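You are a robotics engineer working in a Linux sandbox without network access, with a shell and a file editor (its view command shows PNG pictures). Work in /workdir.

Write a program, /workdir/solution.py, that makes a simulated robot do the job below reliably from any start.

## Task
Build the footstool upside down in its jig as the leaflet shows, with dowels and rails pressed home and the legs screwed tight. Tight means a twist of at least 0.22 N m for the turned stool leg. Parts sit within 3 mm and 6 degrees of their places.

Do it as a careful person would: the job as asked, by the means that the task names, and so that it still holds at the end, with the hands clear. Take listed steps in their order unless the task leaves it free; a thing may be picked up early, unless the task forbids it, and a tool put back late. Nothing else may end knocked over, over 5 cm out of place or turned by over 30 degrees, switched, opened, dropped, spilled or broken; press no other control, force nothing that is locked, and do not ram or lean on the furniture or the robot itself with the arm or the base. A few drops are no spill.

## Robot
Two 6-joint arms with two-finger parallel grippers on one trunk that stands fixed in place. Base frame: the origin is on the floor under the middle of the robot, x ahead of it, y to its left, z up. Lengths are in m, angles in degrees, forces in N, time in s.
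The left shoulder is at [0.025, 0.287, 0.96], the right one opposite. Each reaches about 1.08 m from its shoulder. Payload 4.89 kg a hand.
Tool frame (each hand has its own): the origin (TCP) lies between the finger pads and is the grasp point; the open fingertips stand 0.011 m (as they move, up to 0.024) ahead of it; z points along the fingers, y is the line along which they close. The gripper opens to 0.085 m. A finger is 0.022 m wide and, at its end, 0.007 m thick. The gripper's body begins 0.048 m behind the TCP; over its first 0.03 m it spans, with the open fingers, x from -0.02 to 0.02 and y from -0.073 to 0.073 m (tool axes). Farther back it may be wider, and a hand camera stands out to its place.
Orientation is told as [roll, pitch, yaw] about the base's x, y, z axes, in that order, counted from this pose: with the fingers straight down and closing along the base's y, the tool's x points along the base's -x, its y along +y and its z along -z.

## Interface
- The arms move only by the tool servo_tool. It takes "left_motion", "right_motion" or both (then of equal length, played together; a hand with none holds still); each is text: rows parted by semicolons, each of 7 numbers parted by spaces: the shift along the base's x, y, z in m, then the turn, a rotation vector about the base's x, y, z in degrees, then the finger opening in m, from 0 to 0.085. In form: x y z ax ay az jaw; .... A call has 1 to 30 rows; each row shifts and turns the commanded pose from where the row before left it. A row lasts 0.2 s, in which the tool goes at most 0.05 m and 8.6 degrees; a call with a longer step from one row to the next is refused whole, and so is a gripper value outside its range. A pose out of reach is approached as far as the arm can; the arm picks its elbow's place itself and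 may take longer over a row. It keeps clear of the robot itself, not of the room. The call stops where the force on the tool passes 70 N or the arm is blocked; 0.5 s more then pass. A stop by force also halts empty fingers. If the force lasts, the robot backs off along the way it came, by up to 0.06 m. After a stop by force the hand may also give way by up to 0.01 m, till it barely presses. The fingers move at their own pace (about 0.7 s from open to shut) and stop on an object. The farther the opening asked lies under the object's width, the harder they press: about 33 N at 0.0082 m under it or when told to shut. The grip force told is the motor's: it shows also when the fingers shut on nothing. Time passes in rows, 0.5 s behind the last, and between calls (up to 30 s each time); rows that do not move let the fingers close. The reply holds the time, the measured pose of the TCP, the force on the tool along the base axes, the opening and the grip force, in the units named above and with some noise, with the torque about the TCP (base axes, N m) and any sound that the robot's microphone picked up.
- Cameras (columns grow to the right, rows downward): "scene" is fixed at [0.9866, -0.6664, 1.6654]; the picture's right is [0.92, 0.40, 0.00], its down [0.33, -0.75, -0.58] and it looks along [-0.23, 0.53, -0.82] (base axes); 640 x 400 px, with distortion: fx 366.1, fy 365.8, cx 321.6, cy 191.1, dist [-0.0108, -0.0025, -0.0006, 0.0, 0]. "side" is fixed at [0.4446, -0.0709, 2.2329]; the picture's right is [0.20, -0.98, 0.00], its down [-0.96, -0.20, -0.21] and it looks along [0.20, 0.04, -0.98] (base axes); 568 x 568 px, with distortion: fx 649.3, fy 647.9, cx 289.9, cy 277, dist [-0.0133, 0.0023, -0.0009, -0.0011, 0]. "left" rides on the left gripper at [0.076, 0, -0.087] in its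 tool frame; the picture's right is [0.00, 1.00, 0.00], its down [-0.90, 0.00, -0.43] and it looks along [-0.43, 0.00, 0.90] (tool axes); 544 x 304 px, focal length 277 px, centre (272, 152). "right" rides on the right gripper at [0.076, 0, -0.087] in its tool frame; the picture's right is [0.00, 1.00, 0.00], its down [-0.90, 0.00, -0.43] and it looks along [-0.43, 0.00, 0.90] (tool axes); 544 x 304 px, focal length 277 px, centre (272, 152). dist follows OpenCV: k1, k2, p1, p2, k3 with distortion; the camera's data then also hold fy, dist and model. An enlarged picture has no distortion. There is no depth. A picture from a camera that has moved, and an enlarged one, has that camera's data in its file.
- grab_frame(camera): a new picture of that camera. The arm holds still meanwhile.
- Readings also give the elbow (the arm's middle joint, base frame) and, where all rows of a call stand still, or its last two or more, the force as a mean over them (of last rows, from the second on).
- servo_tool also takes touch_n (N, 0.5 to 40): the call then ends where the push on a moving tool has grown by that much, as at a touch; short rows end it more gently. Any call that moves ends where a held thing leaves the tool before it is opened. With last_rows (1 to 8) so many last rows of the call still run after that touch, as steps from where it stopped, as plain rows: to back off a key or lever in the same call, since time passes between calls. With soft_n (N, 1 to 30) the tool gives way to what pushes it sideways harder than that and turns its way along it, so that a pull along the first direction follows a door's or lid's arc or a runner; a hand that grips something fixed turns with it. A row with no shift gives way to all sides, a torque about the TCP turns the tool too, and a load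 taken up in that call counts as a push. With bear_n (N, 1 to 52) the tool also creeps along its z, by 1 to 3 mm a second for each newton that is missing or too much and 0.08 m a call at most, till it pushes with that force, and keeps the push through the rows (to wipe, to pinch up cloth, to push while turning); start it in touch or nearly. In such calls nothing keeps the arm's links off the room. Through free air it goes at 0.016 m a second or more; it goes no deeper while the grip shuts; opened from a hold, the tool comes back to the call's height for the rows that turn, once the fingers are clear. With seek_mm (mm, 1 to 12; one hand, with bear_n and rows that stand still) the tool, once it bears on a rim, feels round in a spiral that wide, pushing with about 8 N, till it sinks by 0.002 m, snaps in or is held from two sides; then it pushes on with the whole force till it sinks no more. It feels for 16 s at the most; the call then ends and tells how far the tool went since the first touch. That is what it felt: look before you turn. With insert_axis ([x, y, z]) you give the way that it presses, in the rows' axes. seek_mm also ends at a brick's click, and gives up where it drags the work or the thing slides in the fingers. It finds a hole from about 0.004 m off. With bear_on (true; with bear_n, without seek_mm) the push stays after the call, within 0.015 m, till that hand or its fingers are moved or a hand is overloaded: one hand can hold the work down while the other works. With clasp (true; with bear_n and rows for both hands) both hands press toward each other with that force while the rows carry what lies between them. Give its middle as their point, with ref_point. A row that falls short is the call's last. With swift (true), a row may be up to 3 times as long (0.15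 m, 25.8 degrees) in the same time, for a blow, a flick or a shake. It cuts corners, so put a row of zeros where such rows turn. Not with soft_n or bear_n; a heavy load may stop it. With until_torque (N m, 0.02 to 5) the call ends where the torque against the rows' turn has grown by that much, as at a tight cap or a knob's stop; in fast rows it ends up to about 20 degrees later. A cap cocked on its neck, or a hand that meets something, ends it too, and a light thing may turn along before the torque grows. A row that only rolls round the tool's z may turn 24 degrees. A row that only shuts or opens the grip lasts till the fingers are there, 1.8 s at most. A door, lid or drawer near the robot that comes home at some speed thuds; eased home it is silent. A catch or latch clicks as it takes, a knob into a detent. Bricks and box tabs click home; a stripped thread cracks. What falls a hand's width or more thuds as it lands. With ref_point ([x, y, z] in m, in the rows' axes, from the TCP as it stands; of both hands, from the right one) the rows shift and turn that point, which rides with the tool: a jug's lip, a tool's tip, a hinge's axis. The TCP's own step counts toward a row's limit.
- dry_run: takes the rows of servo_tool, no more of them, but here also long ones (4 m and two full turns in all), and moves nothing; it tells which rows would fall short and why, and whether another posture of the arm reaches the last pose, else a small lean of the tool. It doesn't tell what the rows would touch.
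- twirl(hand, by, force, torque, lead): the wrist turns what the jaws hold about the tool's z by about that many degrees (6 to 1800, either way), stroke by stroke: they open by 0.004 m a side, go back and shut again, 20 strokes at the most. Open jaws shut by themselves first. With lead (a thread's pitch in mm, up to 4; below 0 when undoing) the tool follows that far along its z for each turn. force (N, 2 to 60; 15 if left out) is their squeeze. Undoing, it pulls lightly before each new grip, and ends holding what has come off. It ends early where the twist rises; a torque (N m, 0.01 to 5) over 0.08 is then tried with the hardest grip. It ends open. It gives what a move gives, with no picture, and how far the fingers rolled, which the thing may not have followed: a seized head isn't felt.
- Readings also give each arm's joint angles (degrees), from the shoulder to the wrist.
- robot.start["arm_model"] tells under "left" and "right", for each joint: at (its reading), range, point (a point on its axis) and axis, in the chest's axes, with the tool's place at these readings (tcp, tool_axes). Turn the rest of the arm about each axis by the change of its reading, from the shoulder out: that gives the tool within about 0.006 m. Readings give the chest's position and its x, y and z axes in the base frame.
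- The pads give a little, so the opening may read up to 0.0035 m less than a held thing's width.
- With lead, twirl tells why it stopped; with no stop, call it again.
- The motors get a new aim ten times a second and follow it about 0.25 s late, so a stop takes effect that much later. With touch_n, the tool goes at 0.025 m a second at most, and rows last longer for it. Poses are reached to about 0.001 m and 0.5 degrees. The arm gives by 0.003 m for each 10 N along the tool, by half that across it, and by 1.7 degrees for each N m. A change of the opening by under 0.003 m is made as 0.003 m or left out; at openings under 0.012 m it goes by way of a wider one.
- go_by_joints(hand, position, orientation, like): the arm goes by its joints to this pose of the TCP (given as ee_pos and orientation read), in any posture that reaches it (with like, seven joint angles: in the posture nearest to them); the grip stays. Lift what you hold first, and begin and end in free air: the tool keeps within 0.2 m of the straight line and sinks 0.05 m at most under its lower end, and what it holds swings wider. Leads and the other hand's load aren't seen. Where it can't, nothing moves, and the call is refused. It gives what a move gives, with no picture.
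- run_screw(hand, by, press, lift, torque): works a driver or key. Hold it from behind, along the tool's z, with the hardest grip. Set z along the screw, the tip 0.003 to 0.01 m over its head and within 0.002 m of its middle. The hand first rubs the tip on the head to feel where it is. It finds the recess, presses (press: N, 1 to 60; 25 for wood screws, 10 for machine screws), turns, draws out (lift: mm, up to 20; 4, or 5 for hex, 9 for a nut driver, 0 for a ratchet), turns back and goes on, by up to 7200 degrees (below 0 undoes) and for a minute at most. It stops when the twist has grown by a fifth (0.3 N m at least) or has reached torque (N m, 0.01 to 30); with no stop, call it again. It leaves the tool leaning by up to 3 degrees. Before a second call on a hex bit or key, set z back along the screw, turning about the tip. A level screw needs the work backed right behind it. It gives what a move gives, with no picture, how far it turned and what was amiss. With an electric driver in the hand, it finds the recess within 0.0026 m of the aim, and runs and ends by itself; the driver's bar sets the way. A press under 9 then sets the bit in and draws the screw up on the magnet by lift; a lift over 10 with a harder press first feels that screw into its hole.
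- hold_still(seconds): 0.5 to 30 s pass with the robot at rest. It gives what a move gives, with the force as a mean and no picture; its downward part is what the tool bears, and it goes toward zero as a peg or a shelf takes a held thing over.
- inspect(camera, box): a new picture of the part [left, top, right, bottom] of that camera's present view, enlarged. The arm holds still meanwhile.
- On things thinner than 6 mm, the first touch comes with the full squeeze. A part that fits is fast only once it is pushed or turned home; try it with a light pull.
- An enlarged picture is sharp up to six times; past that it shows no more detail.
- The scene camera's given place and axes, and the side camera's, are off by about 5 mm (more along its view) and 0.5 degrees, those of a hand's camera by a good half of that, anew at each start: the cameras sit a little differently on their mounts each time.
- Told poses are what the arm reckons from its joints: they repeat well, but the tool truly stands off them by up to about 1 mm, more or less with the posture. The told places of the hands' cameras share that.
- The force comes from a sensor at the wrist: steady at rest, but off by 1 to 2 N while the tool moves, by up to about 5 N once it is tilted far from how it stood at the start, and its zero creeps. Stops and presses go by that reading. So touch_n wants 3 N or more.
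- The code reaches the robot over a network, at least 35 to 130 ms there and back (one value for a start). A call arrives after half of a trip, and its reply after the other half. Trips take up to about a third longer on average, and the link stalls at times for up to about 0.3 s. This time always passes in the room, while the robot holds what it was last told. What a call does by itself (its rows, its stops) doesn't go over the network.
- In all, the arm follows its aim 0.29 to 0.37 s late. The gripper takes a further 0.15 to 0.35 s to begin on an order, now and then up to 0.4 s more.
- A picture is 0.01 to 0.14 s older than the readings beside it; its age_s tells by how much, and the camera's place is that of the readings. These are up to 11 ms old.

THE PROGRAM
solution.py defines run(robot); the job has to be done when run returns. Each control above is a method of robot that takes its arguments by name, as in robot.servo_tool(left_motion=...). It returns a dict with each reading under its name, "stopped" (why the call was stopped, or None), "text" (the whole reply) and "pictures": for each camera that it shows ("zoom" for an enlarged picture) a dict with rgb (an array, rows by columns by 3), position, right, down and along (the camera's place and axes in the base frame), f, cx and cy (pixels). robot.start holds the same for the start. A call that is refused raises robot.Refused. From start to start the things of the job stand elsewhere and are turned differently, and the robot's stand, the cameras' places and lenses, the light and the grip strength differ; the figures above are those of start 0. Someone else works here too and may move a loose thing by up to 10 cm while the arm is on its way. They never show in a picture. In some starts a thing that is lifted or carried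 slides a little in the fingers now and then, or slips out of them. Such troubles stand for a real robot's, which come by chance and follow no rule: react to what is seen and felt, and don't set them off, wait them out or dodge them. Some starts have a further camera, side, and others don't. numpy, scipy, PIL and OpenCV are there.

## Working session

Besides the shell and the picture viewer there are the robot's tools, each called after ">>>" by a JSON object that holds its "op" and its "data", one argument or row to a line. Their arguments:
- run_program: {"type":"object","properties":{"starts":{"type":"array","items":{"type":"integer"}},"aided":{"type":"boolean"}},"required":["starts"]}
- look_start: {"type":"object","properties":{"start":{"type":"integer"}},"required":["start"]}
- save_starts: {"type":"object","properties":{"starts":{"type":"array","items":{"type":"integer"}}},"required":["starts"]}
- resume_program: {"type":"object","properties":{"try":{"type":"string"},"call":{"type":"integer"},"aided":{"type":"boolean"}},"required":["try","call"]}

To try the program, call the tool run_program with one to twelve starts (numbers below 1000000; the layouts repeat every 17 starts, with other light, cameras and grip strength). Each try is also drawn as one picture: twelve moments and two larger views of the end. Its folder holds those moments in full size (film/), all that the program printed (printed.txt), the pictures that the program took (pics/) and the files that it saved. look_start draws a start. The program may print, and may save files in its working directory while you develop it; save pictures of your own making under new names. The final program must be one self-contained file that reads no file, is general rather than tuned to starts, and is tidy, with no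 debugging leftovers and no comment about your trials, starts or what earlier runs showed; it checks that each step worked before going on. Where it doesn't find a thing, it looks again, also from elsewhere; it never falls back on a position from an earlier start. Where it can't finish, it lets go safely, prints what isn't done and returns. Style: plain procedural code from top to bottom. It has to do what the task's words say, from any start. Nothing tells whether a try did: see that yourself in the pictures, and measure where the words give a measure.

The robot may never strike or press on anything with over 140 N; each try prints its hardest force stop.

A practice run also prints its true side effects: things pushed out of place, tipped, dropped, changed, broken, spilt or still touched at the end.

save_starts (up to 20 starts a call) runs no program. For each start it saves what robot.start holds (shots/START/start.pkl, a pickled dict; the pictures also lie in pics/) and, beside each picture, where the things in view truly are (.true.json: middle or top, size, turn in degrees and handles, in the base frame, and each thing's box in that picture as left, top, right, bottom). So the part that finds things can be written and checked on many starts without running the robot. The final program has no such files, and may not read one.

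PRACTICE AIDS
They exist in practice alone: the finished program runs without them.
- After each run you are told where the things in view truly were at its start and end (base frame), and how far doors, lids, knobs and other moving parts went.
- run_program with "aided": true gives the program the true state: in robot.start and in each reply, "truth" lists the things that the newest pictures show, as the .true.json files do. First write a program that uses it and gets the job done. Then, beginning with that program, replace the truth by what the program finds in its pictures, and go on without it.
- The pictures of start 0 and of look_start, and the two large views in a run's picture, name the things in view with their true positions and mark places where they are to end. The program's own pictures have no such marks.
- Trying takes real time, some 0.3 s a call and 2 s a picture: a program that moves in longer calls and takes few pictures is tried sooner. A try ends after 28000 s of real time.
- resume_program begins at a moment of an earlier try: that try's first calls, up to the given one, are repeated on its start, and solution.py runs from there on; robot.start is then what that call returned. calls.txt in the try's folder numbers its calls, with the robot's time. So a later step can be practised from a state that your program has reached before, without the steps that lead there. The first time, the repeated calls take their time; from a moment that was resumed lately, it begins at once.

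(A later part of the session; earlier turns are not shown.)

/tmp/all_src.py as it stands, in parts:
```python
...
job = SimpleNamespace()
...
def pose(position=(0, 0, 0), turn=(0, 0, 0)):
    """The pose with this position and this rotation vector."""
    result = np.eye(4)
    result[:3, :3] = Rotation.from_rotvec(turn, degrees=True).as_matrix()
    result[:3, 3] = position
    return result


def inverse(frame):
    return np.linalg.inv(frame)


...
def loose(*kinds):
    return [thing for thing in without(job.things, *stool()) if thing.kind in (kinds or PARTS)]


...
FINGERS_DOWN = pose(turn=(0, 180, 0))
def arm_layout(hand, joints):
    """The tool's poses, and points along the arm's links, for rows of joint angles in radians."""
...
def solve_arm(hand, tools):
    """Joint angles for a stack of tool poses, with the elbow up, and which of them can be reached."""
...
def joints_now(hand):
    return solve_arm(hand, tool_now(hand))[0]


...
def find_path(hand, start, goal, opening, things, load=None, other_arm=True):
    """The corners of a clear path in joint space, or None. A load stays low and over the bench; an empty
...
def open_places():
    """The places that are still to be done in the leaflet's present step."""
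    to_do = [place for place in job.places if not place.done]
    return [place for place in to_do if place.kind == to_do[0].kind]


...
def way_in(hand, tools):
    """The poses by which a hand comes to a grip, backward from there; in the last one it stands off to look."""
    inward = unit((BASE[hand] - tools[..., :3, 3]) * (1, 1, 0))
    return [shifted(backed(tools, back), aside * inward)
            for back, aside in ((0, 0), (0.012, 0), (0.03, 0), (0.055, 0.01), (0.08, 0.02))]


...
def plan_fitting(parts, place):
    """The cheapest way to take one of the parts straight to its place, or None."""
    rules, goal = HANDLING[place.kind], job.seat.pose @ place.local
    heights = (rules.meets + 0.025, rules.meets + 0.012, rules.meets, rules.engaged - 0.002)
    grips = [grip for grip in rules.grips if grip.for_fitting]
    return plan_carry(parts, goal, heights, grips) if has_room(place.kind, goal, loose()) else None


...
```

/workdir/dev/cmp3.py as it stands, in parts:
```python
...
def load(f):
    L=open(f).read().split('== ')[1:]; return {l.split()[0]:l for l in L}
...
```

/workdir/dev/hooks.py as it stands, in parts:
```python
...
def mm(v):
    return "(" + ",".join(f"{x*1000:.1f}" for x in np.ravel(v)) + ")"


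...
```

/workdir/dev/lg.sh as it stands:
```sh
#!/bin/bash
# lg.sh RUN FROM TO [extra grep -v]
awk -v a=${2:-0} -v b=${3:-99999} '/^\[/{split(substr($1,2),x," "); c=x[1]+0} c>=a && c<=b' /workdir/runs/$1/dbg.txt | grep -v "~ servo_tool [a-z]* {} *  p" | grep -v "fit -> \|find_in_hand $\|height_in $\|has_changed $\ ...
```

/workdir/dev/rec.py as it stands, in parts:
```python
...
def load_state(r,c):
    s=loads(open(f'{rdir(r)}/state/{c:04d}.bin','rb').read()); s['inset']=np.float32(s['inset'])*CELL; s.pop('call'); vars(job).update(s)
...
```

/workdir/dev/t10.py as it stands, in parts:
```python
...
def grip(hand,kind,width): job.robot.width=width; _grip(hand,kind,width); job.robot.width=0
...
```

```bash
cd /workdir; awk '/^\[/{split(substr($1,2),x," "); c=x[1]+0} c>=574 && c<=610' runs/018_start6/dbg.txt | grep "servo_tool\|fit ->" | cut -c1-190 | head -40; grep -n "^57[6-9]\|^58[01]\|^59[0-2]" runs/018_start6/calls.txt | cut -c1-260
```

```text
[574 t=1470 cpu=364]   ~ servo_tool left {}   p (650.6,321.0,766.6) F (0.3,-1.1,-0.1) M [ 0.18  0.03 -0.02] w (40.0)
[575 t=1472 cpu=364]   ~ servo_tool left {}   p (650.6,321.1,817.0) F (0.4,-0.5,-0.8) M [ 0.09  0.05 -0.03] w (40.0)
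[576 t=1479 cpu=367]     ~ servo_tool left {}   p (449.8,500.1,1040.0) F (0.6,-1.0,-0.6) M [ 0.18  0.08 -0.01] w (40.0)
[577 t=1486 cpu=367]   ~ servo_tool right {}   p (578.3,288.2,1154.1) F (0.3,-1.5,0.0) M [-0.02  0.05  0.  ] w (17.9)
[578 t=1491 cpu=367]   ~ servo_tool right {}   p (535.2,303.8,780.1) F (-0.1,-1.7,0.7) M [-0.03  0.13  0.03] w (17.9)
[579 t=1491 cpu=367]   fit -> dowel moved (1.1,2.1,-0.2) (-0.0,-0.1,-0.5) score -0.46 firm 0.14 ev 20
[580 t=1493 cpu=367]     ~ servo_tool right {}   p (463.1,199.9,767.0) F (-0.2,-0.8,0.0) M [-0.07  0.04 -0.11] w (17.9)
[581 t=1498 cpu=367]     ~ servo_tool right {}   p (384.1,-285.9,770.3) F (-0.2,-0.7,0.5) M [ 0.07  0.02 -0.02] w (17.9)
[582 t=1504 cpu=367]   ~ servo_tool right {}   p (665.1,-182.0,986.9) F (-1.0,-0.4,0.7) M [ 0.08 -0.19  0.03] w (17.9)
[584 t=1506 cpu=368]   ~ servo_tool right {}   p (532.6,-250.7,990.3) F (-0.2,-0.3,1.4) M [ 0.06  0.03 -0.01] w (17.9)
[586 t=1509 cpu=368]   ~ servo_tool right {}   p (586.8,-401.4,980.6) F (-1.2,-1.0,0.2) M [ 0.09 -0.15 -0.11] w (17.9)
[588 t=1512 cpu=368]   ~ servo_tool right {}   p (743.6,-394.5,958.4) F (-2.0,-2.0,-0.1) M [ 0.19 -0.26 -0.28] w (17.9)
[590 t=1522 cpu=371]   ~ servo_tool right {}   p (638.1,64.1,1059.1) F (-0.1,-0.4,0.9) M [ 0.02  0.1  -0.08] w (17.9)
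[591 t=1528 cpu=371]   ~ servo_tool right {}   p (416.9,131.4,886.8) F (-0.3,-1.5,0.5) M [-0.05  0.08  0.  ] w (17.9)
[592 t=1530 cpu=371]   ~ servo_tool right {}   p (456.8,194.0,885.3) F (-0.2,-2.4,0.7) M [-0.02  0.13  0.11] w (17.9)
[593 t=1536 cpu=371]     ~ servo_tool right {}   p (621.8,-436.2,1154.4) F (-0.1,0.3,1.3) M [ 0.03  0.05 -0.02] w (17.9)
[594 t=1541 cpu=371]     ~ servo_tool right {}   p (450.1,-499.4,1041.2) F (-0.6,-0.9,1.3) M [ 0.14 -0.09  0.01] w (17.9)
[595 t=1545 cpu=371]   ~ servo_tool left {}   p (717.9,256.1,986.7) F (0.2,-0.6,-1.6) M [ 0.08  0.11 -0.05] w (40.0)
[597 t=1548 cpu=371]   ~ servo_tool left {}   p (583.4,284.4,990.9) F (0.0,-0.7,-0.6) M [ 0.12 -0.03 -0.01] w (40.0)
[599 t=1551 cpu=372]   ~ servo_tool left {}   p (535.7,147.5,989.6) F (0.4,-0.8,0.3) M [0.14 0.07 0.03] w (40.0)
[601 t=1554 cpu=372]   ~ servo_tool left {}   p (660.7,75.7,981.1) F (0.7,-0.9,-1.0) M [0.19 0.14 0.01] w (40.0)
[603 t=1563 cpu=375]     ~ servo_tool left {}   p (449.8,499.6,1040.8) F (0.5,-0.8,0.0) M [0.16 0.06 0.  ] w (40.0)
[604 t=1570 cpu=375]   ~ servo_tool right {}   p (807.1,-232.4,1061.3) F (0.2,-0.9,1.3) M [ 0.15  0.12 -0.03] w (17.9)
[605 t=1576 cpu=375]   ~ servo_tool right {}   p (532.3,312.5,781.0) F (0.1,-1.4,0.7) M [-0.03  0.13 -0.03] w (17.9)
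[606 t=1576 cpu=375]   fit -> dowel moved (0.3,1.2,-0.1) (-0.0,-0.1,-0.2) score -0.23 firm 0.32 ev 20
[607 t=1578 cpu=376]     ~ servo_tool right {}   p (464.2,213.3,766.6) F (0.1,-1.5,0.2) M [-0.02  0.08 -0.02] w (17.9)
[608 t=1583 cpu=376]     ~ servo_tool right {}   p (301.5,-150.7,832.0) F (-0.3,-0.6,0.5) M [ 0.04  0.05 -0.04] w (17.9)
[609 t=1588 cpu=376]   ~ servo_tool right {}   p (625.7,-49.9,990.0) F (-1.1,-0.1,0.8) M [ 0.04 -0.15  0.04] w (17.9)
576:576 1479.3 s servo_tool
577:577 1486.4 s servo_tool
578:578 1490.6 s servo_tool
579:579 1490.7 s grab_frame
580:580 1492.9 s servo_tool
581:581 1498.5 s servo_tool
590:590 1522.5 s servo_tool
591:591 1527.9 s servo_tool
592:592 1529.5 s servo_tool
```

```bash
cd /workdir/dev; export OMP_NUM_THREADS=1 OPENBLAS_NUM_THREADS=1; ls ../runs/018_start6/rec | sed -n '/^05[6-9]\|^06[0-2]/p' | tr '\n' ' '; cat > d5.py <<'E'
from rec import *
load_state('018_start6',575)
print('front',job.bench_front)
parts=loose('dowel')
for p in loose(): p.stances={}
for place in open_places():
    plan=plan_fitting(parts,place)
    if plan and plan.hand=='right':
        tool=way_in('right',plan.part.pose@plan.spin@plan.grip.askew@plan.grip.pose)[-1]
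        print(mm(tool[:3,3]),tool[:3,2],np.degrees(solve_arm('right',tool)[0])); break
job.reading=dict(job.reading)
def setpose(h,t):
    job.reading[h+'_ee_pos']=t[:3,3]; job.reading[h+'_orientation']=Rotation.from_matrix((t@inverse(FINGERS_DOWN))[:3,:3]).as_euler('xyz',degrees=True)
setpose('left',pose((0.45,0.5,1.04))@FINGERS_DOWN); setpose('right',tool)
goal=solve_arm('right',pose((0.45,-0.5,1.04))@FINGERS_DOWN)[0]
route=find_path('right',joints_now('right'),goal,0.018,job.things)
for r in route: print(np.degrees(r).round(), mm(arm_layout('right',r)[0][:3,3]))
E
python d5.py; tail -1 ../v/d4.log
```

```text
0564_height.pkl 0564_stock.pkl 0589_stock.pkl 0602_stock.pkl 0616_stock.pkl 0629_hand.pkl front 0.5775
(535.1,304.1,780.8) [ 0.9659  0.     -0.2588] [ 61.4535  80.8585  52.9469 194.5256 148.0486  25.4434]
[ 61.  81.  53. 195. 148.  25.] (535.1,304.1,780.8)
[ 64.  65. 103. 227. 150.  28.] (403.5,103.4,780.8)
[ 64.  42. 110. 211. 150.  28.] (403.5,103.4,950.8)
[-31. -16. 108.  92.  90. -31.] (450.0,-500.0,1110.0)
[-31. -15. 118. 103.  90. -31.] (450.0,-500.0,1040.0)
2 6
```

View /workdir/start0/pics/000_side.png

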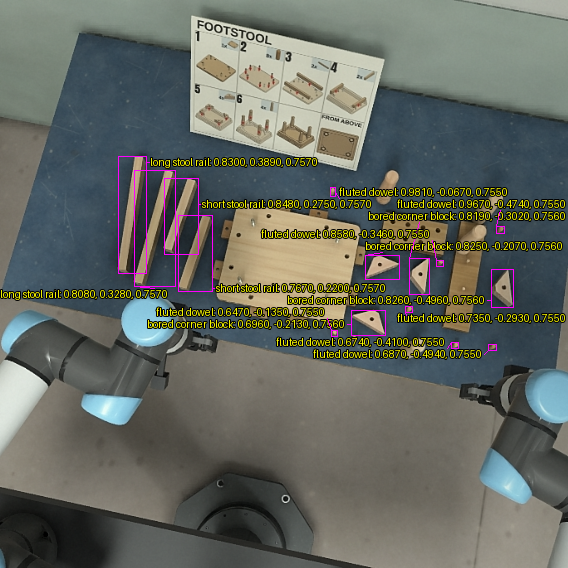

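View /workdir/runs/018_start6/film.png

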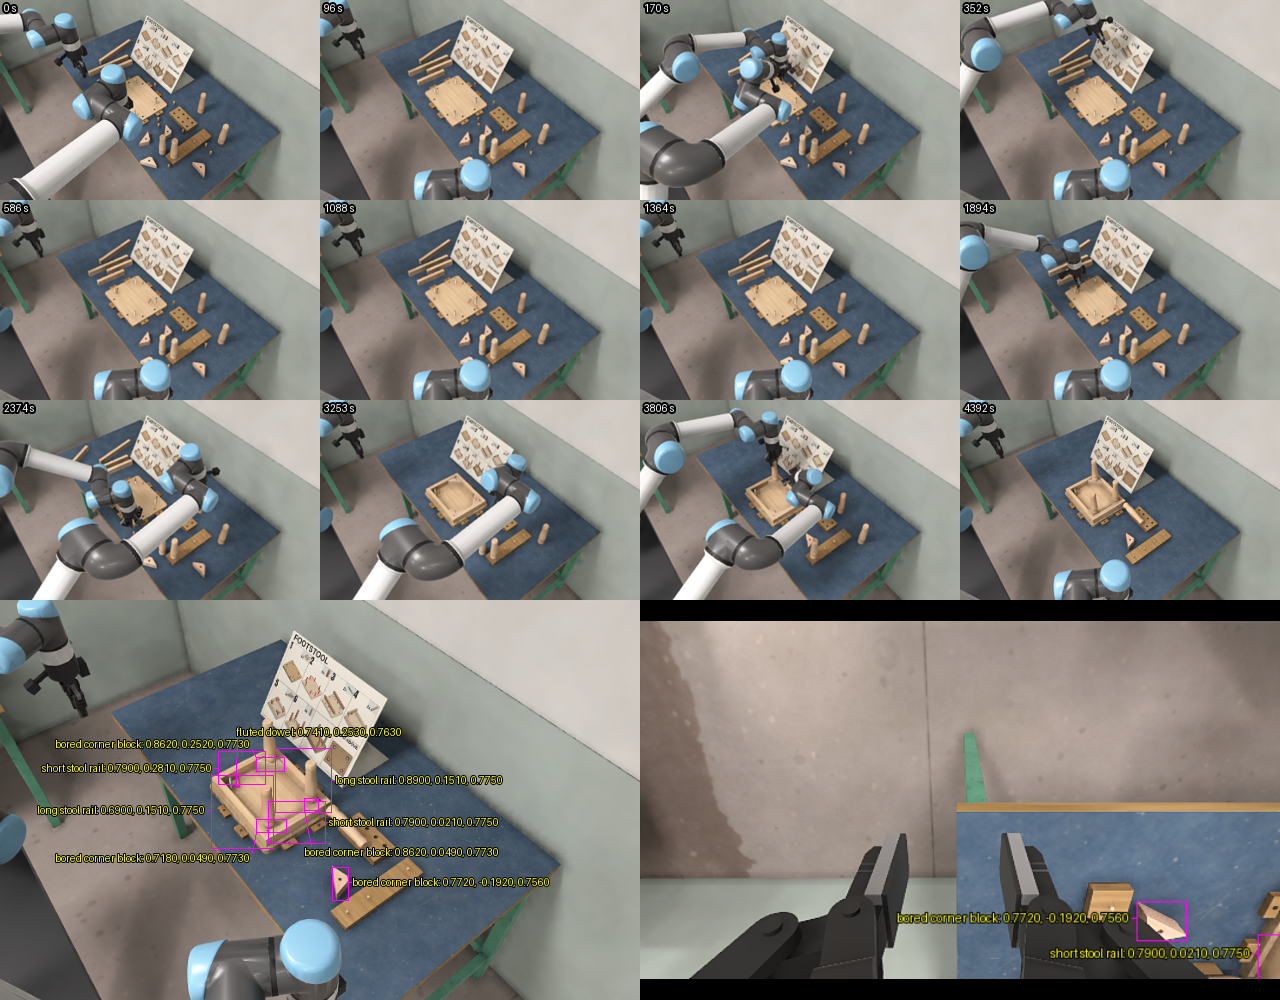

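```bash
cd /workdir; W=200 dev/lg.sh 018_start6 646 960 "height_in\|stool_views\|post_watcher\|take_stock\|stand_aside\|STEP\|find_in_hand\|clear_hands" | grep -v "^   \(leg\|block\|long\|short\)" | head -60; tail -1 v/d4.log
```

```text
[646 t=1662] is_home -> True dowel(830.7,20.6,760.9) z[-0. -0.  1.] truth(830.0,20.0,760.0) tilt 1 yaw 124.0
[646 t=1662] drag left (735.6,261.6,791.5) z[ 0.  0. -1.] slide (19.5,1.2,0.0)
[650 t=1681]   ~ left {'touch_n': 4} STOP:row 10: touch  p (735.9,261.6,792.3) F (0.2,-0.3,0.3) M [ 0.12 -0.01 -0.01] w (0.0)
[652 t=1686]   look_again (735.6,261.6,791.5)
[662 t=1707]   look_again -> missing []
   dowel(744.0,259.6,763.7) z[0.553 0.833 0.   ] truth(743.0,260.0,763.0) tilt 90 yaw -32.0
[662 t=1707] drag left (744.4,260.2,792.8) z[ 0. -0. -1.] slide (-3.3,-15.4,0.0)
[665 t=1730]   ~ left {'touch_n': 4} STOP:row 11: touch  p (744.9,260.3,792.0) F (0.5,-0.8,0.5) M [ 0.18  0.07 -0.01] w (0.0)
[667 t=1735]   look_again (744.4,260.2,792.8)
[675 t=1749]   look_again -> missing []
   dowel(743.2,257.2,763.7) z[0.547 0.837 0.   ] truth(742.0,258.0,763.0) tilt 90 yaw -32.0
[675 t=1749] drag left (743.6,257.8,792.8) z[ 0. -0. -1.] slide (-3.4,-15.4,0.0)
[678 t=1764]   ~ left {'touch_n': 4} STOP:row 9: touch  p (743.5,258.1,792.2) F (0.0,-1.0,0.2) M [0.2  0.01 0.  ] w (0.0)
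[680 t=1768]   look_again (743.6,257.8,792.8)
[688 t=1782]   look_again -> missing []
   dowel(742.4,254.8,763.7) z[0.556 0.832 0.   ] truth(742.0,255.0,763.0) tilt 90 yaw -33.0
[688 t=1782] drag left (745.3,259.2,792.8) z[ 0. -0. -1.] slide (-3.3,-15.5,0.0)
[691 t=1798]   ~ left {'touch_n': 4} STOP:row 11: touch  p (745.1,258.7,792.0) F (0.4,-0.8,0.3) M [ 0.14  0.04 -0.01] w (0.0)
[693 t=1802]   look_again (745.3,259.2,792.8)
[701 t=1816]   look_again -> missing []
   dowel(742.3,253.8,763.7) z[0.534 0.846 0.   ] truth(741.0,254.0,763.0) tilt 90 yaw -33.0
[701 t=1816] drag left (745.1,258.2,792.8) z[ 0. -0. -1.] slide (-3.6,-15.2,0.0)
[704 t=1832]   ~ left {'touch_n': 4} STOP:row 11: touch  p (745.0,258.1,792.2) F (0.1,-1.3,0.1) M [0.24 0.   0.  ] w (0.0)
[706 t=1836]   look_again (745.1,258.2,792.8)
[714 t=1850]   look_again -> missing []
   dowel(742.0,252.5,763.7) z[ 0.548  0.836 -0.   ] truth(741.0,253.0,763.0) tilt 90 yaw -33.0
[714 t=1850] drag left (744.9,256.9,792.8) z[ 0. -0. -1.] slide (-3.4,-15.4,0.0)
[717 t=1865]   ~ left {'touch_n': 4} STOP:row 11: touch  p (744.6,256.7,792.1) F (-0.5,-1.2,0.3) M [ 0.24 -0.08  0.  ] w (0.0)
[719 t=1870]   look_again (744.9,256.9,792.8)
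[727 t=1884]   look_again -> missing []
   dowel(741.6,251.9,763.7) z[ 0.554  0.832 -0.   ] truth(741.0,253.0,763.0) tilt 90 yaw -33.0
[727 t=1884] drag left (744.5,256.2,792.8) z[ 0. -0. -1.] slide (-3.3,-15.5,0.0)
[730 t=1899]   ~ left {'touch_n': 4} STOP:row 11: touch  p (744.9,256.4,792.2) F (0.2,-0.7,0.4) M [ 0.14 -0.01  0.  ] w (0.0)
[732 t=1903]   look_again (744.5,256.2,792.8)
[740 t=1917]   look_again -> missing []
   dowel(741.0,251.1,763.7) z[ 0.558  0.83  -0.   ] truth(741.0,252.0,763.0) tilt 90 yaw -33.0
[740 t=1917]   pick left short rail(768.8,382.7,757.8) z[-0. -0.  1.] truth(768.0,383.0,757.0) tilt 0 yaw -94.0 grip(cost 0.0 tilt 0 p(-0.0,0.0,23.1) lean 0) cost 1.0 goal (710.0,680.0,757.8)
[743 t=1956]     ~ left {'touch_n': 5}   p (767.8,383.3,791.9) F (-0.6,-0.8,-0.6) M [ 0.14 -0.11  0.  ] w (28.0)
[744 t=1957]     ~ left {'touch_n': 5}   p (767.6,383.2,781.7) F (-0.7,-0.7,-0.5) M [ 0.14 -0.11  0.  ] w (28.0)
[746 t=1960]   pick -> width (19.9) look s0.76 n50 moved (-0.3,0.7,0.1)
[746 t=1960]   put_down (710.0,680.0,757.8)
[749 t=1971]     ~ left {'touch_n': 4} STOP:row 19: touch  p (709.4,680.3,782.0) F (-0.6,-0.7,0.2) M [ 0.16 -0.18  0.  ] w (19.9)
[751 t=1974] look_again (1282.7,642.4,745.7)
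[800 t=2112] look_again -> missing []
   
[800 t=2112] drag right (853.6,24.8,794.8) z[ 0.2588  0.     -0.9659] slide (1.4,-100.0,0.0)
[803 t=2139]   ~ right {'touch_n': 4} STOP:row 13: touch  p (853.9,25.4,793.5) F (-0.2,-0.8,1.8) M [0.14 0.   0.02] w (0.0)
[806 t=2151]   look_again (853.6,24.8,794.8)
[859 t=2300]   look_again -> missing []
   dowel(847.9,16.7,763.8) z[ 0.09  -0.996 -0.   ] truth(847.0,17.0,763.0) tilt 90 yaw 2.0
[859 t=2300] plan_regrip 
[859 t=2300] pick left dowel(847.9,16.7,763.8) z[ 0.09  -0.996 -0.   ] truth(847.0,17.0,763.0) tilt 90 yaw 2.0 grip(cost 5.1 tilt 90 p(-21.0,-0.0,-19.0) lean 0) cost 10.6 goal (650.0,-40.0,755.8)
[864 t=2344]   ~ left {'touch_n': 5}   p (848.9,-2.6,797.0) F (-0.2,-1.1,0.0) M [ 0.18 -0.05 -0.01] w (18.5)
[865 t=2346]   ~ left {'touch_n': 5}   p (848.8,-2.4,784.4) F (-0.4,-0.8,-0.1) M [ 0.15 -0.08 -0.01] w (18.5)
[867 t=2349] pick -> width (9.5) look s0.62 n65 moved (-0.1,-0.6,-0.0)
[867 t=2349] put_down (650.0,-40.0,755.8)
[871 t=2363]   ~ left {'touch_n': 4} STOP:row 18: touch  p (629.7,-40.0,774.7) F (-3.7,-1.9,1.1) M [0.08 0.   0.23] w (9.5)
[873 t=2367] pick left dowel(650.0,-40.0,755.8) z[-0.  0. -1.] truth(651.0,-40.0,755.0) tilt 180 yaw 47.0 grip(cost 0.0 tilt 0 p(-0.0,0.0,26.3) lean 0) cost 1.1 goal (749.9,19.6,761.6)
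[877 t=2379]   ~ left {'touch_n': 5}   p (649.6,-39.4,793.7) F (-0.1,-1.0,-0.1) M [ 0.16 -0.02 -0.01] w (18.5)
[878 t=2381]   ~ left {'touch_n': 5}   p (649.2,-39.8,781.8) F (0.0,-0.6,-0.1) M [ 0.11 -0.01 -0.01] w (18.5)
12 46
```

```bash
cd /workdir; grep -n "] *drag " runs/01[678]*/dbg.txt | cut -c1-170; tail -1 v/d4.log
```

```text
runs/017_start7/dbg.txt:1152:[699 t=1554 cpu=104] drag right (1089.0,-197.9,794.4) z[ 0.6824  0.394  -0.6157] slide (-70.7,-70.7,0.0)
runs/018_start4/dbg.txt:891:[603 t=1439 cpu=220] drag left (756.0,84.6,817.0) z[ 0.2588  0.     -0.9659] slide (15.3,-37.0,0.0)
runs/018_start6/dbg.txt:904:[646 t=1662 cpu=388] drag left (735.6,261.6,791.5) z[ 0.  0. -1.] slide (19.5,1.2,0.0)
runs/018_start6/dbg.txt:932:[662 t=1707 cpu=403] drag left (744.4,260.2,792.8) z[ 0. -0. -1.] slide (-3.3,-15.4,0.0)
runs/018_start6/dbg.txt:955:[675 t=1749 cpu=411] drag left (743.6,257.8,792.8) z[ 0. -0. -1.] slide (-3.4,-15.4,0.0)
runs/018_start6/dbg.txt:978:[688 t=1782 cpu=418] drag left (745.3,259.2,792.8) z[ 0. -0. -1.] slide (-3.3,-15.5,0.0)
runs/018_start6/dbg.txt:1001:[701 t=1816 cpu=426] drag left (745.1,258.2,792.8) z[ 0. -0. -1.] slide (-3.6,-15.2,0.0)
runs/018_start6/dbg.txt:1024:[714 t=1850 cpu=433] drag left (744.9,256.9,792.8) z[ 0. -0. -1.] slide (-3.4,-15.4,0.0)
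runs/018_start6/dbg.txt:1047:[727 t=1884 cpu=440] drag left (744.5,256.2,792.8) z[ 0. -0. -1.] slide (-3.3,-15.5,0.0)
runs/018_start6/dbg.txt:1141:[800 t=2112 cpu=537] drag right (853.6,24.8,794.8) z[ 0.2588  0.     -0.9659] slide (1.4,-100.0,0.0)
28 120
```

```bash
cd /workdir; W=200 dev/lg.sh 018_start4 590 625 "height_in\|stool_views\|post_watcher\|take_stock\|stand_aside\|STEP\|find_in_hand\|clear_hands" | head -30;  W=200 dev/lg.sh 018_start6 751 860 "height_in\|stool_views\|post_watcher\|take_stock\|stand_aside\|STEP\|find_in_hand\|clear_hands" | head; sed -n 1141,1150p runs/018_start6/dbg.txt | cut -c1-180
```

```text
[591 t=1404] set_in -> short rail(840.5,-129.8,775.0) z[-0. -0.  1.] truth(841.0,-130.0,776.0) tilt 0 yaw 90.0
[591 t=1404] press short rail (0, 0) 40
[597 t=1427]   ~ right {'touch_n': 40} STOP:row 28: touch ['heard: snap'] p (841.0,-129.8,815.7) F (-1.9,-0.7,2.9) M [ 0.07 -0.12  0.03] w (0.0)
[603 t=1439] is_home -> True short rail(840.1,-130.3,774.8) z[-0. -0.  1.] truth(841.0,-130.0,775.0) tilt 0 yaw 90.0
[603 t=1439] drag left (756.0,84.6,817.0) z[ 0.2588  0.     -0.9659] slide (15.3,-37.0,0.0)
[607 t=1480]   ~ left {'touch_n': 4}   p (756.3,84.5,812.3) F (0.1,0.5,0.1) M [-0.09 -0.18 -0.01] w (0.0)
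[609 t=1486]   look_again (756.0,84.6,817.0)
[618 t=1508]   look_again -> missing []
   short rail(759.1,5.9,777.0) z[ 0.037 -0.021  0.999] truth(887.0,3.0,798.0) tilt 16 yaw -107.0
[618 t=1508] pick left short rail(759.1,5.9,777.0) z[ 0.037 -0.021  0.999] truth(887.0,3.0,798.0) tilt 16 yaw -107.0 grip(cost 9.0 tilt 0 p(-50.0,0.0,33.1) lean 20) cost 14.3 goal (840.8,129.9,774.7)
[621 t=1520]   ~ left {'touch_n': 5}   p (773.4,56.5,820.7) F (-0.5,0.3,0.2) M [-0.01 -0.07  0.03] w (30.7)
[622 t=1522]   ~ left {'touch_n': 5}   p (769.4,56.3,809.6) F (-0.7,0.1,0.2) M [ 0.03 -0.08  0.03] w (30.7)
[624 t=1525] pick TROUBLE the fingers did not close on the short rail
[625 t=1528]   ~ left {'touch_n': 10}   p (788.4,55.2,855.5) F (-0.9,1.2,-0.3) M [-0.13 -0.11  0.05] w (30.7)
[625 t=1528] look_again (769.5,56.3,809.6)
[751 t=1974] look_again (1282.7,642.4,745.7)
[800 t=2112] look_again -> missing []
   
[800 t=2112] drag right (853.6,24.8,794.8) z[ 0.2588  0.     -0.9659] slide (1.4,-100.0,0.0)
[803 t=2139]   ~ right {'touch_n': 4} STOP:row 13: touch  p (853.9,25.4,793.5) F (-0.2,-0.8,1.8) M [0.14 0.   0.02] w (0.0)
[806 t=2151]   look_again (853.6,24.8,794.8)
[859 t=2300]   look_again -> missing []
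   block(793.1,-147.0,756.3) z[-0. -0.  1.] truth(793.0,-147.0,756.0) tilt 0 yaw -136.0
   dowel(847.9,16.7,763.8) z[ 0.09  -0.996 -0.   ] truth(847.0,17.0,763.0) tilt 90 yaw 2.0
[859 t=2300] plan_regrip 
[800 t=2112 cpu=537] drag right (853.6,24.8,794.8) z[ 0.2588  0.     -0.9659] slide (1.4,-100.0,0.0)
[801 t=2134 cpu=537]   ~ servo_tool right {}   p (852.8,24.5,819.6) F (0.0,-1.1,1.0) M [0.15 0.06 0.03] w (0.0)
[802 t=2136 cpu=537]   ~ servo_tool right {}   p (853.9,25.2,801.1) F (-0.5,-0.8,0.8) M [ 0.11 -0.01  0.02] w (0.0)
[803 t=2139 cpu=537]   ~ servo_tool right {'touch_n': 4} STOP:stopped in row 13 (right hand): the force on the tool changed by as much as was asked; the commanded pose now lies on 
[804 t=2146 cpu=537]   ~ servo_tool right {}   p (854.4,-44.1,791.1) F (-0.5,0.0,0.0) M [ 0.   -0.02 -0.02] w (0.0)
[805 t=2149 cpu=537]   ~ servo_tool right {}   p (853.9,-73.2,790.9) F (-0.2,0.1,0.5) M [-0.02  0.01 -0.03] w (0.0)
[806 t=2151 cpu=537]   ~ servo_tool right {}   p (853.6,-73.3,821.1) F (-0.8,-0.9,-0.2) M [ 0.13 -0.09 -0.01] w (0.0)
[806 t=2151 cpu=537]   look_again (853.6,24.8,794.8)
[806 t=2151 cpu=537]     park right
[807 t=2158 cpu=537]       ~ servo_tool right {}   p (523.7,-486.6,1057.3) F (-0.4,-0.7,0.8) M [ 0.12 -0.03  0.  ] w (0.0)
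```

```bash
cd /workdir/dev; sleep 420; cat > d6.py <<'E'
import pickle,numpy as np
R=pickle.load(open('/workdir/data/dowel_scores.pkl','rb'))
print(len(R))
rows=[]
for k,run,name,nv,p,tilt,s,f,e,c,P in R:
    m=np.median(c) if len(c) else 0
    rows.append((k,s,f,m,f"{k:5} {run[2:]:10} {name[:4]} v{nv:2} {p:24} t{tilt:3} s{s:.2f} f{f:.2f} e{e:4} c{m:5.2f} n{len(c)}"))
real=[r for r in rows if r[0]=='real']; print('real',len(real),'ghost',len(rows)-len(real))
for r in sorted(real,key=lambda r:r[1])[:32]: print(r[-1])
print()
for r in sorted([r for r in rows if r[0]!='real'],key=lambda r:-r[1])[:28]: print(r[-1])
E
python d6.py; tail -1 ../v/d4.log
```

```text
700
real 328 ghost 372
real  8_start14  0519 v 4 (768.0,148.0,763.0)      t 90 s-1.00 f0.15 e  56 c-0.04 n1
real  8_start14  0573 v 4 (768.0,148.0,763.0)      t 90 s-1.00 f0.21 e  56 c 0.08 n1
real  8_start4   0345 v 4 (821.0,-200.0,745.0)     t 90 s-1.00 f0.27 e  54 c 0.28 n1
real  8_start14  0144 v12 (690.0,-420.0,755.0)     t  0 s-1.00 f0.56 e 124 c 0.70 n2
real  8_start14  0537 v 4 (768.0,148.0,763.0)      t 90 s-1.00 f0.11 e  56 c 0.15 n1
real  8_start14  0603 v 4 (768.0,148.0,763.0)      t 90 s-1.00 f0.06 e  55 c 0.23 n1
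real  8_start6   0616 v 4 (848.0,21.0,763.0)       t 90 s-1.00 f0.34 e 178 c 0.17 n3
real  8_start7   0731 v 4 (891.0,76.0,769.0)       t  3 s-0.59 f0.14 e 102 c 0.00 n0
real  8_start7   0421 v 4 (887.0,74.0,769.0)       t  2 s-0.58 f0.17 e 127 c 0.00 n0
real  8_start7   0795 v 4 (891.0,76.0,769.0)       t  3 s-0.56 f0.16 e  92 c 0.00 n0
real  8_start2   0406 v 4 (890.0,-74.0,769.0)      t  2 s-0.55 f0.19 e 151 c 0.00 n0
real  7_start10  0188 v 4 (890.0,-120.0,760.0)     t  2 s-0.55 f0.15 e  86 c 0.00 n0
real  8_start7   0476 v 4 (891.0,75.0,769.0)       t  2 s-0.54 f0.21 e  99 c 0.00 n0
real  8_start7   0666 v 4 (891.0,75.0,769.0)       t  3 s-0.54 f0.19 e  99 c 0.00 n0
real  8_start2   0651 v 4 (891.0,-74.0,770.0)      t  2 s-0.54 f0.24 e 148 c 0.00 n0
real  8_start2   0591 v 4 (891.0,-74.0,770.0)      t  2 s-0.53 f0.15 e 155 c 0.00 n0
real  8_start2   0528 v 4 (891.0,-74.0,769.0)      t  2 s-0.52 f0.25 e 151 c 0.00 n0
real  8_start2   0711 v 4 (891.0,-74.0,770.0)      t  2 s-0.51 f0.18 e 157 c 0.00 n0
real  8_start7   0536 v 4 (891.0,75.0,769.0)       t  3 s-0.51 f0.25 e  92 c 0.00 n0
real  8_start2   0528 v 4 (831.0,-134.0,772.0)     t  2 s-0.51 f0.25 e 195 c 0.34 n4
real  8_start2   0548 v 4 (891.0,-74.0,769.0)      t  2 s-0.51 f0.27 e 148 c 0.00 n0
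real  7_start12  0221 v 4 (890.0,-120.0,760.0)     t  2 s-0.51 f0.38 e  83 c 0.00 n0
real  8_start2   0488 v 4 (831.0,-135.0,772.0)     t  2 s-0.50 f0.24 e 200 c 0.34 n4
real  8_start2   0671 v 4 (891.0,-74.0,770.0)      t  2 s-0.50 f0.23 e 150 c 0.00 n0
real  8_start2   0468 v 4 (831.0,-135.0,772.0)     t  2 s-0.50 f0.28 e 198 c 0.35 n4
real  8_start2   0731 v 4 (832.0,-134.0,772.0)     t  2 s-0.50 f0.25 e 203 c 0.35 n4
real  8_start2   0426 v 4 (831.0,-135.0,772.0)     t  2 s-0.50 f0.25 e 195 c 0.35 n4
real  8_start2   0468 v 4 (891.0,-74.0,769.0)      t  2 s-0.50 f0.25 e 154 c 0.00 n0
real  8_start2   0611 v 4 (831.0,-134.0,772.0)     t  2 s-0.49 f0.26 e 195 c 0.35 n4
real  8_start2   0426 v 4 (890.0,-74.0,769.0)      t  2 s-0.49 f0.35 e 141 c 0.00 n0
real  8_start2   0731 v 4 (891.0,-74.0,770.0)      t  2 s-0.49 f0.37 e 138 c 0.00 n0
real  8_start2   0611 v 4 (891.0,-74.0,770.0)      t  2 s-0.49 f0.31 e 151 c 0.00 n0

ghost 8_start14  0423 v12 (1091.3,446.5,791.6)     t 88 s0.76 f0.93 e  55 c 0.00 n0
ghost 8_start6   0239 v12 (889.1,-306.9,774.2)     t 40 s0.67 f0.52 e  56 c 0.67 n1
ghost 8_start14  0144 v12 (803.5,-448.3,768.5)     t 19 s0.63 f0.50 e  56 c 0.79 n1
ghost 8_start7   0122 v12 (957.2,-332.2,768.1)     t 37 s0.62 f0.53 e  56 c 0.83 n1
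ghost 8_start14  0483 v12 (715.7,-336.1,755.8)     t 82 s0.59 f0.14 e 129 c-0.03 n2
ghost 8_start14  0573 v 4 (885.7,-318.0,779.9)     t 77 s0.59 f0.22 e  56 c 0.03 n1
ghost 8_start14  0573 v 4 (886.4,-316.8,778.1)     t 73 s0.59 f0.17 e  56 c 0.04 n1
ghost 8_start14  0519 v 4 (807.4,-251.2,754.6)     t 87 s0.58 f0.17 e  94 c-0.02 n2
ghost 7_start0   0160 v 4 (870.1,106.5,772.8)      t 11 s0.58 f0.36 e  88 c-0.07 n1
ghost 7_start0   0160 v 4 (870.1,106.5,772.8)      t 11 s0.58 f0.36 e  88 c-0.07 n1
ghost 7_start16  0393 v 4 (1121.1,175.0,775.1)     t 68 s0.57 f0.09 e 123 c-0.02 n2
ghost 8_start14  0519 v 4 (808.2,-255.8,744.8)     t 85 s0.57 f0.27 e 112 c-0.12 n2
ghost 8_start14  0519 v 4 (808.2,-255.8,744.8)     t 85 s0.57 f0.27 e 112 c-0.12 n2
ghost 8_start14  0537 v 4 (805.5,-251.5,755.7)     t 88 s0.56 f0.20 e  99 c-0.02 n2
ghost 8_start3   0311 v 4 (650.1,-54.0,759.9)      t 88 s0.54 f0.07 e  57 c 0.05 n1
ghost 8_start6   0223 v 4 (983.5,71.2,774.4)       t 61 s0.54 f0.32 e  64 c 0.00 n1
ghost 8_start14  0144 v12 (657.1,465.8,771.7)      t 88 s0.53 f0.17 e 129 c-0.01 n2
ghost 8_start6   0223 v 4 (977.6,74.5,784.4)       t 72 s0.52 f0.28 e  64 c 0.00 n1
ghost 8_start6   0775 v12 (657.5,-85.6,784.3)      t 44 s0.51 f0.03 e  58 c-0.03 n1
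ghost 8_start7   0421 v 4 (715.4,252.6,773.6)      t  2 s0.51 f0.13 e  54 c-0.02 n1
ghost 8_start6   0833 v12 (793.4,524.9,778.9)      t 85 s0.51 f0.14 e 131 c 0.01 n2
ghost 8_start15  0252 v 4 (911.1,93.8,764.4)       t 81 s0.50 f0.40 e 169 c 0.21 n3
ghost 8_start14  0423 v12 (654.9,462.1,774.2)      t 90 s0.50 f0.17 e 197 c-0.01 n3
ghost 8_start14  0466 v 4 (707.2,290.8,768.1)      t 89 s0.50 f0.23 e  51 c 0.00 n1
ghost 8_start4   0145 v 4 (1096.8,-92.5,810.1)     t 43 s0.50 f0.25 e 124 c-0.17 n2
ghost 8_start6   0162 v12 (914.6,156.1,747.5)      t 88 s0.49 f0.28 e 246 c-0.17 n5
ghost 8_start6   0616 v 4 (791.1,-122.3,750.8)     t 90 s0.48 f0.01 e  99 c 0.01 n2
ghost 8_start4   0345 v 4 (846.3,237.2,763.0)      t 86 s0.48 f0.25 e 128 c 0.09 n2
147 700
```

```bash
cd /workdir/dev; cat > d6.py <<'E'
import pickle,numpy as np
R=pickle.load(open('/workdir/data/dowel_scores.pkl','rb'))
print(len(R))
rows=[]
for k,run,name,nv,p,tilt,s,f,e,c,P in R:
    if run in('018_start7','018_start2') and int(name[:4])>400 or s<0: continue
    m=np.median(c) if len(c) else 0
    rows.append((k,s,f,m,len(c),f"{k:5} {run[2:]:10} {name[:4]} v{nv:2} {p:24} t{tilt:3} s{s:.2f} f{f:.2f} e{e:4} c{m:5.2f} n{len(c)}"))
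real=[r for r in rows if r[0]=='real']; print('real',len(real),'ghost',len(rows)-len(real))
for r in sorted([r for r in real if r[4]>=3],key=lambda r:r[1])[:14]: print(r[-1])
print()
for r in sorted([r for r in real if r[4]>=3],key=lambda r:r[3])[:12]: print(r[-1])
print()
for r in sorted([r for r in real if r[4]<3],key=lambda r:r[1])[:8]: print(r[-1])
print(len([r for r in real if r[4]<3]))
for r in sorted([r for r in rows if r[0]!='real' and r[4]>=3],key=lambda r:-r[1]-np.clip(r[3],-0.1,0.15))[:16]: print(r[-1])
E
python d6.py; tail -1 ../v/d4.log
```

```text
725
real 284 ghost 287
real  8_start6   0538 v12 (736.0,263.0,763.0)      t 90 s0.31 f0.18 e 473 c 0.14 n9
real  8_start6   0472 v42 (848.0,21.0,763.0)       t 90 s0.37 f0.22 e1552 c 0.08 n25
real  8_start6   0223 v 4 (736.0,263.0,763.0)      t 90 s0.38 f0.29 e 198 c 0.25 n3
real  8_start6   0564 v24 (848.0,21.0,763.0)       t 90 s0.39 f0.28 e1054 c 0.10 n17
real  8_start6   0391 v 4 (848.0,21.0,763.0)       t 90 s0.39 f0.24 e 240 c 0.17 n4
real  8_start14  0127 v 4 (851.0,48.0,763.0)       t 90 s0.39 f0.31 e 215 c 0.19 n3
real  8_start14  0645 v24 (768.0,148.0,763.0)      t 90 s0.39 f0.21 e 614 c 0.23 n10
real  8_start6   0434 v24 (848.0,21.0,763.0)       t 90 s0.40 f0.24 e1056 c 0.11 n17
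real  8_start6   0564 v24 (842.0,85.0,763.0)       t 90 s0.40 f0.30 e1061 c 0.18 n17
real  8_start6   0434 v24 (736.0,263.0,763.0)      t 90 s0.40 f0.32 e 566 c 0.20 n10
real  8_start14  0144 v12 (851.0,48.0,763.0)       t 90 s0.42 f0.29 e 729 c 0.20 n11
real  8_start6   0472 v42 (842.0,85.0,763.0)       t 90 s0.42 f0.29 e1458 c 0.24 n24
real  8_start14  0683 v42 (768.0,148.0,763.0)      t 90 s0.43 f0.19 e1047 c 0.23 n18
real  8_start6   0538 v12 (842.0,85.0,763.0)       t 90 s0.43 f0.32 e 748 c 0.20 n12

real  8_start5   0312 v 4 (885.0,-137.0,755.0)     t  0 s0.67 f0.47 e 184 c-0.22 n3
real  8_start7   0122 v12 (891.0,-48.0,755.0)      t  0 s0.64 f0.42 e 375 c-0.16 n6
real  8_start14  0144 v12 (923.0,-145.0,755.0)     t  0 s0.61 f0.40 e 245 c-0.08 n5
real  8_start3   0053 v24 (875.0,-70.0,755.0)      t  0 s0.68 f0.52 e 844 c 0.00 n16
real  8_start3   0182 v24 (875.0,-70.0,755.0)      t  0 s0.65 f0.46 e 819 c 0.01 n14
real  7_start8   0053 v24 (859.0,-111.0,755.0)     t  0 s0.65 f0.51 e 859 c 0.05 n16
real  8_start7   0053 v24 (891.0,-48.0,755.0)      t  0 s0.70 f0.46 e 802 c 0.06 n15
real  8_start14  0054 v24 (900.0,-306.0,755.0)     t  0 s0.62 f0.49 e 474 c 0.06 n10
real  8_start6   0472 v42 (848.0,21.0,763.0)       t 90 s0.37 f0.22 e1552 c 0.08 n25
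real  8_start6   0833 v12 (847.0,17.0,763.0)       t 90 s0.46 f0.34 e 716 c 0.08 n12
real  8_start7   0275 v24 (891.0,-48.0,755.0)      t  0 s0.61 f0.43 e 789 c 0.09 n16
real  8_start14  0302 v12 (900.0,-306.0,755.0)     t  0 s0.59 f0.45 e 449 c 0.09 n8

real  7_start15  0105 v 4 (886.0,-312.0,755.0)     t  0 s0.28 f0.14 e  59 c-0.02 n1
real  7_start15  0152 v 4 (886.0,-312.0,755.0)     t  0 s0.35 f0.16 e  73 c-0.10 n2
real  7_start15  0152 v 4 (914.0,-314.0,755.0)     t  0 s0.37 f0.31 e  75 c-0.10 n2
real  8_start6   0391 v 4 (736.0,263.0,763.0)      t 90 s0.39 f0.29 e 119 c 0.23 n2
real  7_start15  0105 v 4 (914.0,-314.0,755.0)     t  0 s0.40 f0.34 e  75 c-0.09 n2
real  7_start16  0237 v 4 (1019.0,-253.0,755.0)    t  0 s0.46 f0.26 e  85 c 0.68 n2
real  8_start6   0616 v 4 (650.0,323.0,745.0)      t 90 s0.46 f0.35 e  56 c 0.66 n1
real  8_start14  0144 v12 (811.0,-455.0,755.0)     t  0 s0.46 f0.11 e  66 c 0.80 n1
51
ghost 8_start15  0252 v 4 (911.1,93.8,764.4)       t 81 s0.50 f0.40 e 169 c 0.21 n3
ghost 8_start15  0252 v 4 (916.2,12.5,756.8)       t 75 s0.47 f0.30 e 192 c 0.30 n3
ghost 8_start2   0076 v 4 (914.1,-48.3,759.9)      t 86 s0.46 f0.18 e 231 c 0.18 n4
ghost 8_start2   0076 v 4 (914.1,-48.2,760.0)      t 85 s0.45 f0.17 e 231 c 0.18 n4
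ghost 8_start6   0162 v12 (914.4,115.0,761.9)      t 86 s0.46 f0.23 e 363 c 0.12 n6
ghost 7_start15  0054 v24 (914.4,5.5,760.0)        t 89 s0.43 f0.08 e1127 c 0.14 n18
ghost 7_start12  0054 v24 (914.1,-4.4,761.1)       t 87 s0.44 f0.09 e1099 c 0.13 n18
ghost 8_start5   0312 v 4 (920.9,86.7,755.6)       t 62 s0.42 f0.24 e 200 c 0.15 n4
ghost 8_start7   0141 v 4 (665.0,203.8,760.5)      t 79 s0.41 f0.28 e 178 c 0.16 n3
ghost 8_start6   0053 v24 (915.1,107.9,761.0)      t 89 s0.43 f0.08 e 958 c 0.13 n15
ghost 8_start5   0312 v 4 (920.8,86.8,755.7)       t 63 s0.42 f0.24 e 201 c 0.14 n4
ghost 7_start8   0053 v24 (914.4,144.5,759.8)      t 89 s0.44 f0.06 e 966 c 0.12 n15
ghost 7_start15  0054 v24 (914.3,4.5,760.2)        t 90 s0.43 f0.07 e1130 c 0.13 n18
ghost 8_start3   0311 v 4 (916.8,187.3,757.3)      t 82 s0.41 f0.26 e 186 c 0.15 n3
ghost 7_start12  0054 v24 (914.2,-4.3,760.8)       t 87 s0.43 f0.08 e1092 c 0.12 n18
ghost 7_start8   0234 v 4 (914.4,135.2,760.8)      t 89 s0.39 f0.19 e 249 c 0.17 n4
150 725
```

```bash
cd /workdir; pkill -f d4.py; for r in runs/01[678]*; do grep -n "set_in TROUBLE" $r/dbg.txt | sed "s|^|$r |" | cut -c1-150; done
```

```text
runs/016_start12 343:[216 t=456 cpu=26] set_in TROUBLE a dowel slipped out of the fingers
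runs/016_start6 412:[257 t=560 cpu=38] set_in TROUBLE the right arm has no clear way
runs/017_start0 776:[477 t=1128 cpu=79] set_in TROUBLE a short rail slipped out of the fingers
runs/017_start10 1138:[668 t=1569 cpu=92] set_in TROUBLE the block has turned in the fingers
runs/017_start10 1325:[733 t=1712 cpu=97] set_in TROUBLE a leg slipped out of the fingers
runs/017_start15 787:[491 t=1155 cpu=109] set_in TROUBLE a short rail slipped out of the fingers
runs/018_start14 137:[101 t=239 cpu=24] set_in TROUBLE test: dowel let fall
runs/018_start14 1166:[792 t=2088 cpu=410] set_in TROUBLE test: long rail let fall
runs/018_start14 1634:[1053 t=2680 cpu=429] set_in TROUBLE test: leg let fall
runs/018_start15 395:[241 t=517 cpu=45] set_in TROUBLE test: dowel let fall
runs/018_start15 708:[435 t=920 cpu=70] set_in TROUBLE test: long rail let fall
runs/018_start15 1286:[755 t=1562 cpu=158] set_in TROUBLE test: leg let fall
runs/018_start2 76:[65 t=151 cpu=14] set_in TROUBLE test: dowel let fall
runs/018_start2 169:[116 t=264 cpu=21] set_in TROUBLE test: dowel let fall
runs/018_start2 504:[311 t=647 cpu=40] set_in TROUBLE the dowel sits badly in the fingers
runs/018_start2 547:[339 t=718 cpu=44] set_in TROUBLE the dowel sits badly in the fingers
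runs/018_start3 191:[132 t=289 cpu=24] set_in TROUBLE test: dowel let fall
runs/018_start3 458:[300 t=648 cpu=60] set_in TROUBLE test: dowel let fall
runs/018_start3 1124:[677 t=1454 cpu=166] set_in TROUBLE test: block let fall
runs/018_start3 1535:[952 t=2186 cpu=211] set_in TROUBLE test: leg let fall
runs/018_start4 193:[134 t=316 cpu=26] set_in TROUBLE test: dowel let fall
runs/018_start4 404:[256 t=578 cpu=36] set_in TROUBLE test: dowel let fall
runs/018_start4 753:[472 t=1065 cpu=64] set_in TROUBLE test: short rail let fall
runs/018_start4 1452:[937 t=2299 cpu=365] set_in TROUBLE test: leg let fall
runs/018_start5 132:[122 t=342 cpu=135] set_in TROUBLE test: dowel let fall
runs/018_start5 452:[304 t=729 cpu=155] set_in TROUBLE a dowel slipped out of the fingers
runs/018_start5 668:[433 t=1008 cpu=179] set_in TROUBLE test: long rail let fall
runs/018_start5 892:[575 t=1297 cpu=208] set_in TROUBLE test: short rail let fall
runs/018_start5 1109:[732 t=1728 cpu=334] set_in TROUBLE test: block let fall
runs/018_start5 1434:[903 t=2119 cpu=346] set_in TROUBLE test: leg let fall
runs/018_start6 200:[138 t=305 cpu=23] set_in TROUBLE a dowel slipped out of the fingers
runs/018_start6 272:[197 t=467 cpu=68] set_in TROUBLE test: dowel let fall
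runs/018_start6 528:[380 t=908 cpu=169] set_in TROUBLE test: dowel let fall
runs/018_start6 1367:[960 t=2590 cpu=656] set_in TROUBLE test: long rail let fall
runs/018_start6 1468:[1024 t=2743 cpu=677] set_in TROUBLE test: short rail let fall
runs/018_start6 1753:[1176 t=3059 cpu=690] set_in TROUBLE test: block let fall
runs/018_start6 2149:[1412 t=3936 cpu=1076] set_in TROUBLE test: leg let fall
runs/018_start7 131:[97 t=217 cpu=12] set_in TROUBLE test: dowel let fall
runs/018_start7 190:[132 t=310 cpu=34] set_in TROUBLE test: dowel let fall
runs/018_start7 316:[206 t=483 cpu=59] set_in TROUBLE the dowel sits badly in the fingers
runs/018_start7 586:[406 t=947 cpu=140] set_in TROUBLE the left arm did not get through: stopped in row 3 (left hand): the force on the tool passed it
runs/018_start7 618:[428 t=999 cpu=148] set_in TROUBLE a dowel slipped out of the fingers
```

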